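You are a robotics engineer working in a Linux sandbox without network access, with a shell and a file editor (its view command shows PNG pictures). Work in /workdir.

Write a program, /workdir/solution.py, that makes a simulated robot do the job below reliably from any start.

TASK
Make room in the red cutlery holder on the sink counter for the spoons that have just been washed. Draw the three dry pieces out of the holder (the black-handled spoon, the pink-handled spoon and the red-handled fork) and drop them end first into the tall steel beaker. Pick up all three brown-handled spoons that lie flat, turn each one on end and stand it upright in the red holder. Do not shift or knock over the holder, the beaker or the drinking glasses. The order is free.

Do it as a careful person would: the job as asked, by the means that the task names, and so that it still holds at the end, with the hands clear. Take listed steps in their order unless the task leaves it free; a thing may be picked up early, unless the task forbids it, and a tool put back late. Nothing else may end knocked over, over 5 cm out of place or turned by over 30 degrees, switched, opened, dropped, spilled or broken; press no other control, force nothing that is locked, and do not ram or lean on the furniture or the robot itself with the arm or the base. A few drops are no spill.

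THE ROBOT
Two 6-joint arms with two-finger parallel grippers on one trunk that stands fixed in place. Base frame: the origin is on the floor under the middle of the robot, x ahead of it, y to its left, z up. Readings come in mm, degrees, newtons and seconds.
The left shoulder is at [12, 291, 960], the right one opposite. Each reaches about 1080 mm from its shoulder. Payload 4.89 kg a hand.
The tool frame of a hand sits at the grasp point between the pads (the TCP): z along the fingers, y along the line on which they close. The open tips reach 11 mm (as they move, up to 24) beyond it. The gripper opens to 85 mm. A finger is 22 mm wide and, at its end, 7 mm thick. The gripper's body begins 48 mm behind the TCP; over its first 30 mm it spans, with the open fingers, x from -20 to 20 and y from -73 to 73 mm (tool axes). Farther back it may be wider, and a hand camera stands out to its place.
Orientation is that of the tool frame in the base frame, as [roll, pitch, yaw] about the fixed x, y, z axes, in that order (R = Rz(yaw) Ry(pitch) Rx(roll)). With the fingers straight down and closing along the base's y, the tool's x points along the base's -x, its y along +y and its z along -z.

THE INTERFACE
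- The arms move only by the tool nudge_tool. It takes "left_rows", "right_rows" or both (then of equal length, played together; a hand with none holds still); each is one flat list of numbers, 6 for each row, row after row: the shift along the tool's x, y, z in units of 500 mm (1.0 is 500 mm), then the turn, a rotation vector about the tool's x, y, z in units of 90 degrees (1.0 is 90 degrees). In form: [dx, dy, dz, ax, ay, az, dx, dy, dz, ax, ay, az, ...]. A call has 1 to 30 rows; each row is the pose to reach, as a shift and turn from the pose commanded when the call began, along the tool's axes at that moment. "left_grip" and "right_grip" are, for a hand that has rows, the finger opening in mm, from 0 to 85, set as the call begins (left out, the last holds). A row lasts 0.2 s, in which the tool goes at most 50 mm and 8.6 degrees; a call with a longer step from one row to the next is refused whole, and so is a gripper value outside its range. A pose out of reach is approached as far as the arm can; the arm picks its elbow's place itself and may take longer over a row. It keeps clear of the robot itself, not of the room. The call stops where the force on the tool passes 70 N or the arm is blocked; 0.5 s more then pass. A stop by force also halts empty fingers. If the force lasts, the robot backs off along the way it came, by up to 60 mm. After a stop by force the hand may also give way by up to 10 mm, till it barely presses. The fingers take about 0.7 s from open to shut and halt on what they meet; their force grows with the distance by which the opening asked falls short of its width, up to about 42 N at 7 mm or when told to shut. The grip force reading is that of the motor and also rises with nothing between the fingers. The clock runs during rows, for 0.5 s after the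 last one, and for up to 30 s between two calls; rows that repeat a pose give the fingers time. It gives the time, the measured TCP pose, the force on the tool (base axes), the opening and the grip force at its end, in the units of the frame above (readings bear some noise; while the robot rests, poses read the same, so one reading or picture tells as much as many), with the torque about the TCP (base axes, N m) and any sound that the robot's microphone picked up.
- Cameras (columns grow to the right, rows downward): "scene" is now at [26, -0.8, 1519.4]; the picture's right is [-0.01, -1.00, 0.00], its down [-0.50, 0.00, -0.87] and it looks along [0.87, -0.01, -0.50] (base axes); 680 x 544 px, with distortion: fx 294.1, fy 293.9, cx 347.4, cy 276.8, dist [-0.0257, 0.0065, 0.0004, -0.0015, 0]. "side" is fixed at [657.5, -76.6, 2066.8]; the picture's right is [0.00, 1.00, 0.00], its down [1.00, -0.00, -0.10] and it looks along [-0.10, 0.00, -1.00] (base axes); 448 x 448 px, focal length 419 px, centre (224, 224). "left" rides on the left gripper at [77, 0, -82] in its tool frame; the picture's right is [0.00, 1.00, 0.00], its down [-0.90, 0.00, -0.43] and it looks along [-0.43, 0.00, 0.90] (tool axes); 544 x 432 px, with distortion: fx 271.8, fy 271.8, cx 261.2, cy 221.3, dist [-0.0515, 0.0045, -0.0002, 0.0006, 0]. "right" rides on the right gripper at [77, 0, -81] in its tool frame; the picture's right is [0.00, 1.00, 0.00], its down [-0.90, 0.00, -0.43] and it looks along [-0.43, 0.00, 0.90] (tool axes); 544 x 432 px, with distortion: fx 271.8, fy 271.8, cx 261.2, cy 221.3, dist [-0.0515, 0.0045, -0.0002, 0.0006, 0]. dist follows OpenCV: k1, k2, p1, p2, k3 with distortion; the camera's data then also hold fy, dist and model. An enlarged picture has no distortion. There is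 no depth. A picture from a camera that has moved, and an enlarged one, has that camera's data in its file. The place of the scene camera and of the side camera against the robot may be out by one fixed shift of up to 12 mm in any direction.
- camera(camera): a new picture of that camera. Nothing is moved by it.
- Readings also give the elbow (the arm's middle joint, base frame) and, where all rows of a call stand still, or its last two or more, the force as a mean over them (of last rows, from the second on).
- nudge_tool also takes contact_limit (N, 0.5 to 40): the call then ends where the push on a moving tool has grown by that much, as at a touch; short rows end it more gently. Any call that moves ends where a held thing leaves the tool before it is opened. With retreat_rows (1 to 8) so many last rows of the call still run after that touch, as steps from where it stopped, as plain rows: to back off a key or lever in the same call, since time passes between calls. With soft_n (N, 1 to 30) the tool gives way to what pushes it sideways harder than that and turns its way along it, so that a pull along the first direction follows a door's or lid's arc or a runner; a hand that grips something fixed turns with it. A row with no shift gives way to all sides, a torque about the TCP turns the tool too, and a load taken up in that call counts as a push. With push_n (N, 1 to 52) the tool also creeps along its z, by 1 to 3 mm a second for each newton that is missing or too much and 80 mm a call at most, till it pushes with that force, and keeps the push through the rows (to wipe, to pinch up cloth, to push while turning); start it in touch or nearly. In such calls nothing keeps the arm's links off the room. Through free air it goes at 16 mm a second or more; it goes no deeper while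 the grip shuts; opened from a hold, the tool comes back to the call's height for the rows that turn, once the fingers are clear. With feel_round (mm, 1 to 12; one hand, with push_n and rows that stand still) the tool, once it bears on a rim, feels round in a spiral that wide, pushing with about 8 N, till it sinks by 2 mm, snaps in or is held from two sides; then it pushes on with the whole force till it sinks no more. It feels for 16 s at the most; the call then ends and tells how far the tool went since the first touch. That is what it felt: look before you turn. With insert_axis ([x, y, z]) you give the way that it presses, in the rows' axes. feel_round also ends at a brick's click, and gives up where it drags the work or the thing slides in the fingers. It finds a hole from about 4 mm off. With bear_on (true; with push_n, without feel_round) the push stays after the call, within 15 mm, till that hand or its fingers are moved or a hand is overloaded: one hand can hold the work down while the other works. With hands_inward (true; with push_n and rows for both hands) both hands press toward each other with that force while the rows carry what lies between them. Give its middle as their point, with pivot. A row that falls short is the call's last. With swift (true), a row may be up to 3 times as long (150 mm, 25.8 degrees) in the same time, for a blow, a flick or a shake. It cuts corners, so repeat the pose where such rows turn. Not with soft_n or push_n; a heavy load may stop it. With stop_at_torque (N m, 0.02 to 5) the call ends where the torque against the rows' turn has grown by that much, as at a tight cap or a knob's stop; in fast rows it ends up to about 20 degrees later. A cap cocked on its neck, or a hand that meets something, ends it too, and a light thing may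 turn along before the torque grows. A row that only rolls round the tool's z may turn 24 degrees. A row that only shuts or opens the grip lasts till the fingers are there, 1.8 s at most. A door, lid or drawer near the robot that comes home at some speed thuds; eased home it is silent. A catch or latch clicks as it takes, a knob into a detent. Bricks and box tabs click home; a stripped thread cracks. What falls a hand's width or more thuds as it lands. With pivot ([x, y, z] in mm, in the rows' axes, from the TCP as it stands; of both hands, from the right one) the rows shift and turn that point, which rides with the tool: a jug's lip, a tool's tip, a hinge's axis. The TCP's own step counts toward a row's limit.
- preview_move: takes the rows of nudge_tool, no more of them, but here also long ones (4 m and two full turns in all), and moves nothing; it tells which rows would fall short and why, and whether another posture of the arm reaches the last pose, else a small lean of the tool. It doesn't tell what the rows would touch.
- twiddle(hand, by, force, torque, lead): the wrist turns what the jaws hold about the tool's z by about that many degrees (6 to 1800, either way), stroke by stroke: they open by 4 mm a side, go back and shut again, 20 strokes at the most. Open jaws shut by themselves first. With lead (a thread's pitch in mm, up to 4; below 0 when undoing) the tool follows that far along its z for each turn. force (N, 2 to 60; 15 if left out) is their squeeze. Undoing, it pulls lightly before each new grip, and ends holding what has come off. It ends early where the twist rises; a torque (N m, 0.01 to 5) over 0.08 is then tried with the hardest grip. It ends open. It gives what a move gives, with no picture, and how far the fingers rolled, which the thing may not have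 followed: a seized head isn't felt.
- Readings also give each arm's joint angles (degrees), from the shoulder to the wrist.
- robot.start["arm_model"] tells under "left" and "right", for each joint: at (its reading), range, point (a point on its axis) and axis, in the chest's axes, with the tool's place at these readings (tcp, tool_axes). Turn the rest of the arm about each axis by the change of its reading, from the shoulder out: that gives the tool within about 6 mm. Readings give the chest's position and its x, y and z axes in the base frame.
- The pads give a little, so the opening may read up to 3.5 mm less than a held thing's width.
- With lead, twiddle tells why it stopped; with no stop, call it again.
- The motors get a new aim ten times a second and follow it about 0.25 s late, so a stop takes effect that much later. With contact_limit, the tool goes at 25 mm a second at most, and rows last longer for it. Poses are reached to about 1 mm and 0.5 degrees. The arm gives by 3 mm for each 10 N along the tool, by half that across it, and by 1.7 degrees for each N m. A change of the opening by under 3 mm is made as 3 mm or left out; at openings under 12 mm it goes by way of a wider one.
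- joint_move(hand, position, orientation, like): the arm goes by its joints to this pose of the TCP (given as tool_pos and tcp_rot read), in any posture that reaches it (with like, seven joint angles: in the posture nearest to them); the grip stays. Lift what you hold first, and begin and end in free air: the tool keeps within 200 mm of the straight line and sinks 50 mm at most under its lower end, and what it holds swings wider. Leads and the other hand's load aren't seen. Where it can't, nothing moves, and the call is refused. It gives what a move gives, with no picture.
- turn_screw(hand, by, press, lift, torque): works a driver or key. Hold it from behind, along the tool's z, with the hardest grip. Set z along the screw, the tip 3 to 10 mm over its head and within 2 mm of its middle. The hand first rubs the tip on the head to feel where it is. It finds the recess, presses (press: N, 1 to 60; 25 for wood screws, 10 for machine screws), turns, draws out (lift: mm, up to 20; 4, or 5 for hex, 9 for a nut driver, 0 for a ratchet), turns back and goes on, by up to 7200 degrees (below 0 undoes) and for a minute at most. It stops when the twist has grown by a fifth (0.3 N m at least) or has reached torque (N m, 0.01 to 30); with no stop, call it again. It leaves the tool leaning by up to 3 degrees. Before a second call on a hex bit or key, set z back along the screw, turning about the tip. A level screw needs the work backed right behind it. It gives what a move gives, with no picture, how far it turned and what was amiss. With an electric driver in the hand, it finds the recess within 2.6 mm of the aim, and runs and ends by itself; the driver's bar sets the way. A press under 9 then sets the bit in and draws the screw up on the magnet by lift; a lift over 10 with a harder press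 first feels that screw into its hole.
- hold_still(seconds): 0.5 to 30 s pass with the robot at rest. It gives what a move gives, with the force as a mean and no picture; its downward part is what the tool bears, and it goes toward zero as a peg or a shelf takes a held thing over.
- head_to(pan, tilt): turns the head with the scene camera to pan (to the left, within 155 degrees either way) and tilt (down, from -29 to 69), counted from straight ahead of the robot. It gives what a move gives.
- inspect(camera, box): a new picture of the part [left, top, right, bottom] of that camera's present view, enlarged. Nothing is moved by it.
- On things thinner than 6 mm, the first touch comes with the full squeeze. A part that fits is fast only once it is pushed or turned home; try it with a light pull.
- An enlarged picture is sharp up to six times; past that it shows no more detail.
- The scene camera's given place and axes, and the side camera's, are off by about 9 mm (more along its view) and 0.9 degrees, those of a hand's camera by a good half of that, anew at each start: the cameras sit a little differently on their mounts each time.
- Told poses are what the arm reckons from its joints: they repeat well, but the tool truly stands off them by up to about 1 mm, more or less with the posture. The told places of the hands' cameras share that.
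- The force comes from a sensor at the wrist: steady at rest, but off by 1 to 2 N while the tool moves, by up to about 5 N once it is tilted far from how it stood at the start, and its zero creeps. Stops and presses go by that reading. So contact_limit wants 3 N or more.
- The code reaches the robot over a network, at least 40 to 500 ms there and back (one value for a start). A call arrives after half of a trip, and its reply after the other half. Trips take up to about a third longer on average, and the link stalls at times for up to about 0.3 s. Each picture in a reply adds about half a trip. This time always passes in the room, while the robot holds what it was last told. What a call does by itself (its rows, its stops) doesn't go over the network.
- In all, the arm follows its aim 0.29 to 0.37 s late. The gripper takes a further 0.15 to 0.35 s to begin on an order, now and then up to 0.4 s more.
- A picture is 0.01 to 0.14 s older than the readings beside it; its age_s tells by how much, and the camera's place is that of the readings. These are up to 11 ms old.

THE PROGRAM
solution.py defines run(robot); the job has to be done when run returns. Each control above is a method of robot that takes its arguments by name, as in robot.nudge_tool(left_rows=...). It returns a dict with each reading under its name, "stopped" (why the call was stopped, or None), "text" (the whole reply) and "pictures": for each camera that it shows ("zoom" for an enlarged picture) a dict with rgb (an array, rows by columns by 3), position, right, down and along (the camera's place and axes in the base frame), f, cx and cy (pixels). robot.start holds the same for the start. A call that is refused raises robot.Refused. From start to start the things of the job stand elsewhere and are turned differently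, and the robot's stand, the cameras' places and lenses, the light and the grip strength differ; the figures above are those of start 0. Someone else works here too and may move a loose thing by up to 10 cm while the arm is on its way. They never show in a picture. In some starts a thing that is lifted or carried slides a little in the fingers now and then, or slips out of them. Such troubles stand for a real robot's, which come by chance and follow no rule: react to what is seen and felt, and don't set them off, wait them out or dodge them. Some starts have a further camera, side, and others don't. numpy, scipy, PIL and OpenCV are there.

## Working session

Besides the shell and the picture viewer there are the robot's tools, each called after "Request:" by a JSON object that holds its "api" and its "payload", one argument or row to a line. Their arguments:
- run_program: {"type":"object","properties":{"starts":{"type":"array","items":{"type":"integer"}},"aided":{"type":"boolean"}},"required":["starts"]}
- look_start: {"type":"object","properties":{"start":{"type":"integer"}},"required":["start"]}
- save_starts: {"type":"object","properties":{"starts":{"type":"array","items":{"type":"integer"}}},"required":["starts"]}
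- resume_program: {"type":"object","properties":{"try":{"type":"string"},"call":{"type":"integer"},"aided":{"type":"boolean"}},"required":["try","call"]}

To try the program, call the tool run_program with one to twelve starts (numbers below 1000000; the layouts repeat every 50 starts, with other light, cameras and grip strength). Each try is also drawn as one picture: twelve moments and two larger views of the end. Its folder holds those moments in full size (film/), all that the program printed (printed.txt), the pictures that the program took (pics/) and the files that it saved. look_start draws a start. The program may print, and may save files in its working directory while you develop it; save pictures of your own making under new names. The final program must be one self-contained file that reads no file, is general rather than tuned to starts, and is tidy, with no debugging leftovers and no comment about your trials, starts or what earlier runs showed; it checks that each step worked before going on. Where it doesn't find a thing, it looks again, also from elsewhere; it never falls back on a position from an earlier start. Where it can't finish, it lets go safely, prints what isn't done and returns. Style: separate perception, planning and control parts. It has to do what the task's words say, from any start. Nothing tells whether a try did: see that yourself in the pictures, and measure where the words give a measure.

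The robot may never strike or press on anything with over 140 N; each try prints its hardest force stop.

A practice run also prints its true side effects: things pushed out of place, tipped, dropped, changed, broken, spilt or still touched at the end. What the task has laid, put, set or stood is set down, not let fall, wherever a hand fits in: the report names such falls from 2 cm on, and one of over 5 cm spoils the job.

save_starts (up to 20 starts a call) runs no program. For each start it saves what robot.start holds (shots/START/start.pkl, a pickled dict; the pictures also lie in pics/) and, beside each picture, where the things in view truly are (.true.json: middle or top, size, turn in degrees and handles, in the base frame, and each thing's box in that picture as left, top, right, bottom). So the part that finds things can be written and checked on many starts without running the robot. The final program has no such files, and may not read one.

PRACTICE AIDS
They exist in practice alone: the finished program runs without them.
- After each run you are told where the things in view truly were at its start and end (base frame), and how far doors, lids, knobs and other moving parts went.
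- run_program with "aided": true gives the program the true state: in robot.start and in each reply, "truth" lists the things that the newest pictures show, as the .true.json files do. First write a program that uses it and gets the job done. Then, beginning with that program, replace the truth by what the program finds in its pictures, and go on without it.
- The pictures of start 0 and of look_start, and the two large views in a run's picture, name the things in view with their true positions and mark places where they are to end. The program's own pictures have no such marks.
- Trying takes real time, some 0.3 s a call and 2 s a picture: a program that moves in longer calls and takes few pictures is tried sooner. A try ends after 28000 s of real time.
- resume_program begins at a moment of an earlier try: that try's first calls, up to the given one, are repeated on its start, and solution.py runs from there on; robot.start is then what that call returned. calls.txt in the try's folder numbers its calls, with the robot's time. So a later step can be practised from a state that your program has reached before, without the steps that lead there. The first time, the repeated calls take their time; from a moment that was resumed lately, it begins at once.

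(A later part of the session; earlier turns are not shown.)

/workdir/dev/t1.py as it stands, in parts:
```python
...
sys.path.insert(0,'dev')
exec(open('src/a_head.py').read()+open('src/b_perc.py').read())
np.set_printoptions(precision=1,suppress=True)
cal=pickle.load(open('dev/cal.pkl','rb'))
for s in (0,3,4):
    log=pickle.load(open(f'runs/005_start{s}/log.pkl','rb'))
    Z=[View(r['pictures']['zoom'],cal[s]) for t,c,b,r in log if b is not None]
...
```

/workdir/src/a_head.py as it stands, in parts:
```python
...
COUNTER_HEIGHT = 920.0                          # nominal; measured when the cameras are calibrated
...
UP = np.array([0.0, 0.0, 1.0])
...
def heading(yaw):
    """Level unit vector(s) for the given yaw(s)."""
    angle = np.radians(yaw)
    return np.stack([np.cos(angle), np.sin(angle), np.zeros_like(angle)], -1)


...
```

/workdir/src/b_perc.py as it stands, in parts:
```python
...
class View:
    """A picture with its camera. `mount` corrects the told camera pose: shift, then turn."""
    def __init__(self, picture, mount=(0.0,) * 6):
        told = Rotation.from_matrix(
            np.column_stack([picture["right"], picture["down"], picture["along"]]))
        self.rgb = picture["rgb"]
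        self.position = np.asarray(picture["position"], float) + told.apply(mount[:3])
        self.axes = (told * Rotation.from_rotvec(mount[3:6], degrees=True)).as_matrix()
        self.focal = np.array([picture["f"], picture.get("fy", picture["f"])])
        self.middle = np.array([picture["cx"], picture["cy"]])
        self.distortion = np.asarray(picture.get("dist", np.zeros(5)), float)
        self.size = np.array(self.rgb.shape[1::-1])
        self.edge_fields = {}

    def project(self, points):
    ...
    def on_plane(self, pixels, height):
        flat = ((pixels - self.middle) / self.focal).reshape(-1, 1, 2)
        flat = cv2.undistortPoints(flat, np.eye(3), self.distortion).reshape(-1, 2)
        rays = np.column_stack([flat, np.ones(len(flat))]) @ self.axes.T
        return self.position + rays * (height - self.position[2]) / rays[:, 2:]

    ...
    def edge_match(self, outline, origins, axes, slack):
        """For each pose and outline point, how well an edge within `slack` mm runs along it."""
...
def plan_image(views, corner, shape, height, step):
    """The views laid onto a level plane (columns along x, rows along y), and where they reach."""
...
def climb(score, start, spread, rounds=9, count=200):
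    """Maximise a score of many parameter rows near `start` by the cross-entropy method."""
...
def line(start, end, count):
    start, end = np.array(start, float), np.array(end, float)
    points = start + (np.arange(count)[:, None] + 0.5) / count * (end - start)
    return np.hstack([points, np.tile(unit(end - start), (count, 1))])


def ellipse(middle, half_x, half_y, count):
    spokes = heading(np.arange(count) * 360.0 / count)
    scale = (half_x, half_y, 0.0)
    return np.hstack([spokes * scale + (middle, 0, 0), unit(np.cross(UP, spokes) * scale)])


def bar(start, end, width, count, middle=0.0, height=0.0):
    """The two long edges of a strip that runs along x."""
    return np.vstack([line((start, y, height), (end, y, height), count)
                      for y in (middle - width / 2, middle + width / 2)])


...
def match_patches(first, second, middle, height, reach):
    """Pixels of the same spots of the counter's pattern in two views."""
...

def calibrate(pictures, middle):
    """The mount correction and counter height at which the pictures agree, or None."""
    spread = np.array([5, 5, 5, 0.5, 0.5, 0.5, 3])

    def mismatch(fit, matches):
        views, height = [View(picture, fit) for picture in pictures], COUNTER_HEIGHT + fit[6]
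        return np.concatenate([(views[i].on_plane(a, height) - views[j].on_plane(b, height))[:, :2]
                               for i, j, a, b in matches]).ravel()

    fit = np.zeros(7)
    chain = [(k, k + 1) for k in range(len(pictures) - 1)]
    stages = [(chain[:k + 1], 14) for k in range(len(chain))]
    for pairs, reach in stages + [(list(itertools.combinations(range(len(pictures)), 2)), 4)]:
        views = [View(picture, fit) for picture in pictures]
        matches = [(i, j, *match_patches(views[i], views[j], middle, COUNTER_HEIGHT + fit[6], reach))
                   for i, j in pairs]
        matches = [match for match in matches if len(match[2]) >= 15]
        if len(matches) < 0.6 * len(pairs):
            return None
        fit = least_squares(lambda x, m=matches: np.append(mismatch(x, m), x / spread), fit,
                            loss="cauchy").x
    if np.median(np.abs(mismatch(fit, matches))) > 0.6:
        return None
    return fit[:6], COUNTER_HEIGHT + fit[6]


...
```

```bash
cd /workdir; cat > dev/t2.py <<'E'
import pickle,time,sys
sys.path.insert(0,'dev')
exec(open('src/a_head.py').read()+open('src/b_perc.py').read())
np.set_printoptions(precision=1,suppress=True)
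cal=pickle.load(open('dev/cal.pkl','rb'))
S={}
for s,hx in ((0,790),(3,740),(4,840)):
    log=pickle.load(open(f'runs/005_start{s}/log.pkl','rb'))
    for l in log:
        for t in l[3]['truth']: S[t['name']]=(t.get('size'),t.get('centre'))
    Z=[View(r['pictures']['zoom'],cal[s]) for t,c,b,r in log if b is not None][:3]
    dz=cal[s][6]
    def ax(el,yaw):
        u=heading(yaw)*math.cos(math.radians(el))+UP*math.sin(math.radians(el)); b=np.cross(UP,heading(yaw)); return np.stack([u,b,np.cross(u,b)],-1)
    O=np.array([[hx+1,1,1011+dz],[hx+14,38.5,1013+dz]]); A=np.array([ax(67,-1.),ax(71,16.)])
    def sc(rows,sl):
        out=[]
        for m,a,b,n,y in rows:
            e=ellipse(m,a,b,40); e[:,2]=n; e[:,1]+=y
            out.append(np.mean([v.edge_match(e,O,A,sl) for v in Z]))
        return np.array(out)
    f,q=climb(lambda r:sc(r,1),[67,27,17.7,4,0],[1,1,1,1,1]); print('bowl',*climb(lambda r:sc(r,.4),f,[.4]*5))
    def sc(rows,sl):
        return np.array([np.mean([v.edge_match(bar(15,38,w,10,y,n),O,A,sl) for v in Z]) for w,n,y in rows])
    print('neck',*climb(lambda r:sc(r,.5),[7,2,0],[1,2,1]))
    o=np.array([[hx,20,1085+dz]]);I=np.eye(3)[None]
    for v in Z:
        for nm,mk in (('far',lambda d:line((d,-65,0),(d,65,0),60)),('near',lambda d:line((-d,-45,0),(-d,45,0),60)),('left',lambda d:line((-20,d+33,0),(30,d+33,0),60)),('right',lambda d:line((-20,-d-33,0),(30,-d-33,0),60)),('div',lambda d:bar(-30,30,4,30,d-48,-3))):
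            ds=np.arange(40,58,.25); q=np.array([v.edge_match(mk(d),o,I,.4).mean() for d in ds]); print(nm,ds[q.argmax()],round(q.max(),2),end=' | ')
        print()
print(S)
E
python3 dev/t2.py
```

```text
bowl [66.  27.4 17.8  3.8 -0.3] 0.8594212172741822
neck [ 5.9  3.7 -0.2] 0.7894430970848982
far 49.75 0.58 | near 47.25 0.94 | left 49.5 0.87 | right 50.25 0.92 | div 47.75 0.9 | 
far 50.25 0.72 | near 49.75 0.94 | left 49.75 0.93 | right 50.5 0.91 | div 47.75 0.89 | 
far 52.25 0.43 | near 49.5 0.98 | left 49.25 0.9 | right 50.75 0.97 | div 47.0 0.8 | 
bowl [64.9 27.6 17.6  2.8 -0.5] 0.8978205439108956
neck [ 5.9  5.3 -0.1] 0.8119029306588451
far 48.5 0.59 | near 49.5 0.95 | left 48.25 0.85 | right 49.5 0.93 | div 47.5 0.85 | 
far 49.75 0.72 | near 48.75 0.96 | left 48.25 0.92 | right 50.0 0.9 | div 47.25 0.87 | 
far 49.5 0.47 | near 50.0 0.98 | left 48.0 0.88 | right 50.0 0.96 | div 46.75 0.85 | 
bowl [63.7 27.5 17.7  3.   0.1] 0.869656750444845
neck [6.1 5.8 0.6] 0.7358396068081156
far 47.25 0.64 | near 49.5 0.92 | left 47.75 0.82 | right 47.5 0.88 | div 48.25 0.81 | 
far 47.75 0.7 | near 49.0 0.94 | left 48.25 0.92 | right 47.25 0.86 | div 48.5 0.87 | 
far 49.25 0.54 | near 51.5 0.96 | left 46.75 0.86 | right 48.75 0.97 | div 47.0 0.82 | 
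{'spoon': ([185.0, 30.0, 8.0], [565.0, -164.0, 924.0]), 'steel beaker': ([100.0, 100.0, 150.0], [580.0, -365.0, 995.0]), 'fork': ([185.0, 19.0, 8.0], [873.0, 3.0, 1016.0]), 'cutlery holder': ([165.0, 100.0, 165.0], [840.0, 20.0, 1002.0]), 'drinking glass': ([67.0, 64.0, 92.0], [925.0, -285.0, 970.0]), 'glass tray': ([250.0, 250.0, 21.0], [880.0, -285.0, 930.0]), 'sponge': (None, [1020.0, 195.0, 943.0]), 'lid': ([28.0, 28.0, 22.0], [1020.0, 285.0, 1152.0]), 'dish soap bottle': ([62.0, 62.0, 233.0], [1020.0, 285.0, 1043.0]), 'soap caddy': ([200.0, 95.0, 40.0], [1020.0, 235.0, 943.0]), 'small pot': ([216.0, 140.0, 75.0], [760.0, 25.0, 692.0])}
```

```bash
cd /workdir; cat > dev/t3.py <<'E'
import pickle,time,sys
src=open('src/a_head.py').read()+open('src/b_perc.py').read()
src=src.replace("        self.edge_fields = {}","        self.edge_fields = {}\n        if len(mount)>7: self.focal=self.focal*(1+mount[7]/100); self.middle=self.middle+mount[8:10]*self.focal/272; self.distortion=self.distortion+np.array([mount[10],0,0,0,0])/100*self.distortion.any()")
src=src.replace("0.5, 0.5, 0.5, 3])","0.5, 0.5, 0.5, 3,2,3,3,2])").replace("np.zeros(7)","np.zeros(11)").replace("    return fit[:6], COUNTER_HEIGHT + fit[6]","    print(np.median(np.abs(mismatch(fit, matches))));return fit")
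exec(src)
np.set_printoptions(precision=2,suppress=True)
cal=pickle.load(open('dev/cal.pkl','rb'))
for s,hx in ((0,790),(3,740),(4,840)):
    log=pickle.load(open(f'runs/005_start{s}/log.pkl','rb'))
    pics=[r['pictures'][c] for t,c,b,r in log if t=='cal' and c=='right']
    f=calibrate(pics,np.array([620,-100.])); print(f,pics[0]['f'])
    for m in (cal[s],f):
      Z=[View(r['pictures']['zoom' if b else c],m) for t,c,b,r in log if t=='h'][2:4]
      o=np.array([[hx,20,1085+m[6]]]);I=np.eye(3)[None]
      for v in Z:
        for nm,mk in (('far',lambda d:line((d,-65,0),(d,65,0),60)),('near',lambda d:line((-d,-45,0),(-d,45,0),60)),('left',lambda d:line((-20,d+33,0),(30,d+33,0),60)),('right',lambda d:line((-20,-d-33,0),(30,-d-33,0),60)),('div',lambda d:bar(-30,30,4,30,d-48,-3))):
            ds=np.arange(40,58,.25); q=np.array([v.edge_match(mk(d),o,I,.4).mean() for d in ds]); print(nm,ds[q.argmax()],round(q.max(),2),end=' | ')
        print()
E
python3 dev/t3.py
```

```text
0.10933898036594414
[ 1.3   1.36  1.6  -0.14 -0.02  0.1   1.16  0.58 -0.38 -0.93 -0.41] 271.8
far 50.25 0.75 | near 48.75 0.97 | left 49.5 0.94 | right 50.0 0.89 | div 47.75 0.93 | 
far 50.25 0.72 | near 49.75 0.94 | left 49.75 0.93 | right 50.5 0.91 | div 47.75 0.89 | 
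far 50.25 0.75 | near 48.5 0.97 | left 49.0 0.95 | right 49.25 0.9 | div 48.0 0.93 | 
far 50.0 0.72 | near 49.0 0.95 | left 49.0 0.93 | right 49.5 0.91 | div 47.75 0.88 | 
0.09506256220471343
[-1.15  4.03  2.26  0.22  0.32  0.41  0.08  0.32  0.06 -0.73 -0.93] 271.8
far 49.25 0.76 | near 48.25 0.98 | left 48.25 0.95 | right 49.25 0.86 | div 47.75 0.93 | 
far 49.75 0.72 | near 48.75 0.96 | left 48.25 0.92 | right 50.0 0.9 | div 47.25 0.87 | 
far 49.25 0.77 | near 47.75 0.98 | left 47.5 0.94 | right 48.75 0.86 | div 47.75 0.93 | 
far 49.25 0.72 | near 48.0 0.96 | left 47.5 0.92 | right 49.0 0.9 | div 47.5 0.87 | 
0.17235811048308847
[-3.69 -0.1  -8.41  0.16  0.59  0.07  0.36  0.22 -0.43 -0.14  0.13] 271.8
far 47.0 0.75 | near 48.75 0.96 | left 48.0 0.94 | right 46.5 0.91 | div 48.75 0.9 | 
far 47.75 0.7 | near 49.0 0.94 | left 48.25 0.92 | right 47.25 0.86 | div 48.5 0.87 | 
far 47.0 0.75 | near 48.5 0.96 | left 48.25 0.95 | right 46.5 0.91 | div 49.0 0.9 | 
far 47.75 0.69 | near 49.0 0.94 | left 48.25 0.92 | right 47.0 0.86 | div 48.5 0.87 | 
```

```bash
cd /workdir; cat > dev/t3.py <<'E'
import pickle,time,sys
src=open('src/a_head.py').read()+open('src/b_perc.py').read()
exec(src)
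np.set_printoptions(precision=2,suppress=True)
cal=pickle.load(open('dev/cal.pkl','rb'))
for s,hx in ((0,790),(3,740),(4,840)):
    log=pickle.load(open(f'runs/005_start{s}/log.pkl','rb'))
    L=[r for t,c,b,r in log if b is None and c=='right']
    pics=[r['pictures']['right'] for r in L]
    V=[View(p,cal[s]) for p in pics]; z=920+cal[s][6]
    for k in (4,5,7):
        a,b=match_patches(V[3],V[k],np.array([hx+20,-150.]),z,8)
        A=V[3].on_plane(a,z)
        fit=least_squares(lambda x:(View(pics[k],x).on_plane(b,z)-A)[:,:2].ravel(),cal[s][:6],loss='cauchy',f_scale=.5)
        r=L[k]; R=Rotation.from_euler('xyz',r['right_tcp_rot'],degrees=True).as_matrix()
        print(s,k,len(a),fit.x,np.median(np.abs(fit.fun)).round(2),R.T@(pics[k]['position']-r['right_tool_pos']))
    print(cal[s])
E
python3 dev/t3.py
```

```text
Traceback (most recent call last):
  File "/workdir/dev/t3.py", line 15, in <module>
    r=L[k]; R=Rotation.from_euler('xyz',r['right_tcp_rot'],degrees=True).as_matrix()
                                        ~^^^^^^^^^^^^^^^^^
KeyError: 'right_tcp_rot'
```

```bash
cd /workdir; sed -i "/r=L\[k\]; R=Rot/d; s/,R.T@(pics\[k\]\['position'\]-r\['right_tool_pos'\])//" dev/t3.py; echo "print(L[0].keys(),L[0]['text'])" >> dev/t3.py; python3 dev/t3.py
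```

```text
0 4 29 [ 3.46 -0.73  1.98 -0.14 -0.32  0.43] 0.1
0 5 35 [ 3.31 -0.23  1.34 -0.15 -0.37  0.33] 0.11
0 7 51 [ 3.05 -0.12  0.12 -0.34  0.09  0.25] 0.1
[ 1.57  1.53  0.77 -0.31  0.02  0.24  1.17]
3 4 39 [ 1.2   4.44  0.79  0.32 -0.05  0.73] 0.11
3 5 41 [ 2.45  5.57  0.11  0.47 -0.37  0.76] 0.09
3 7 95 [-0.65  4.73  1.19  0.17  0.29  0.48] 0.07
[-1.09  4.2   0.82  0.1   0.3   0.49  0.11]
4 4 25 [-0.59  2.28 -8.74  0.42  0.38  0.31] 0.14
4 5 37 [ 1.12  2.21 -9.04  0.44  0.12  0.34] 0.11
4 7 89 [-3.37  2.56 -6.91  0.28  0.51  0.21] 0.09
[-3.46 -0.14 -8.02  0.12  0.65  0.11  0.41]
dict_keys(['stopped', 'text', 'taken', 'truth', 'pictures']) taken
```

```bash
cd /workdir; cat > dev/t3.py <<'E'
import pickle,time,sys
exec(open('src/a_head.py').read()+open('src/b_perc.py').read())
cal=pickle.load(open('dev/cal.pkl','rb'))
for s,hx in ((0,790),(3,740),(4,840)):
    log=pickle.load(open(f'runs/005_start{s}/log.pkl','rb'))
    v=View(log[1][3]['pictures']['right'],cal[s])
    im,_=plan_image([v],(hx-295,-200),(290,220),920+cal[s][6],1.)
    g=im.mean(2); g=(g-g.mean())*np.outer(np.hanning(290),np.hanning(220)); P=np.arange(30,45,.01)
    print(s,[round(P[np.argmax([abs((g.sum(a)*np.exp(2j*np.pi*np.arange(g.shape[1-a])/p)).sum()) for p in P])],2) for a in (0,1)])
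E
python3 dev/t3.py
```

```text
0 [np.float64(38.07), np.float64(38.84)]
3 [np.float64(37.18), np.float64(42.43)]
4 [np.float64(37.83), np.float64(37.15)]
```

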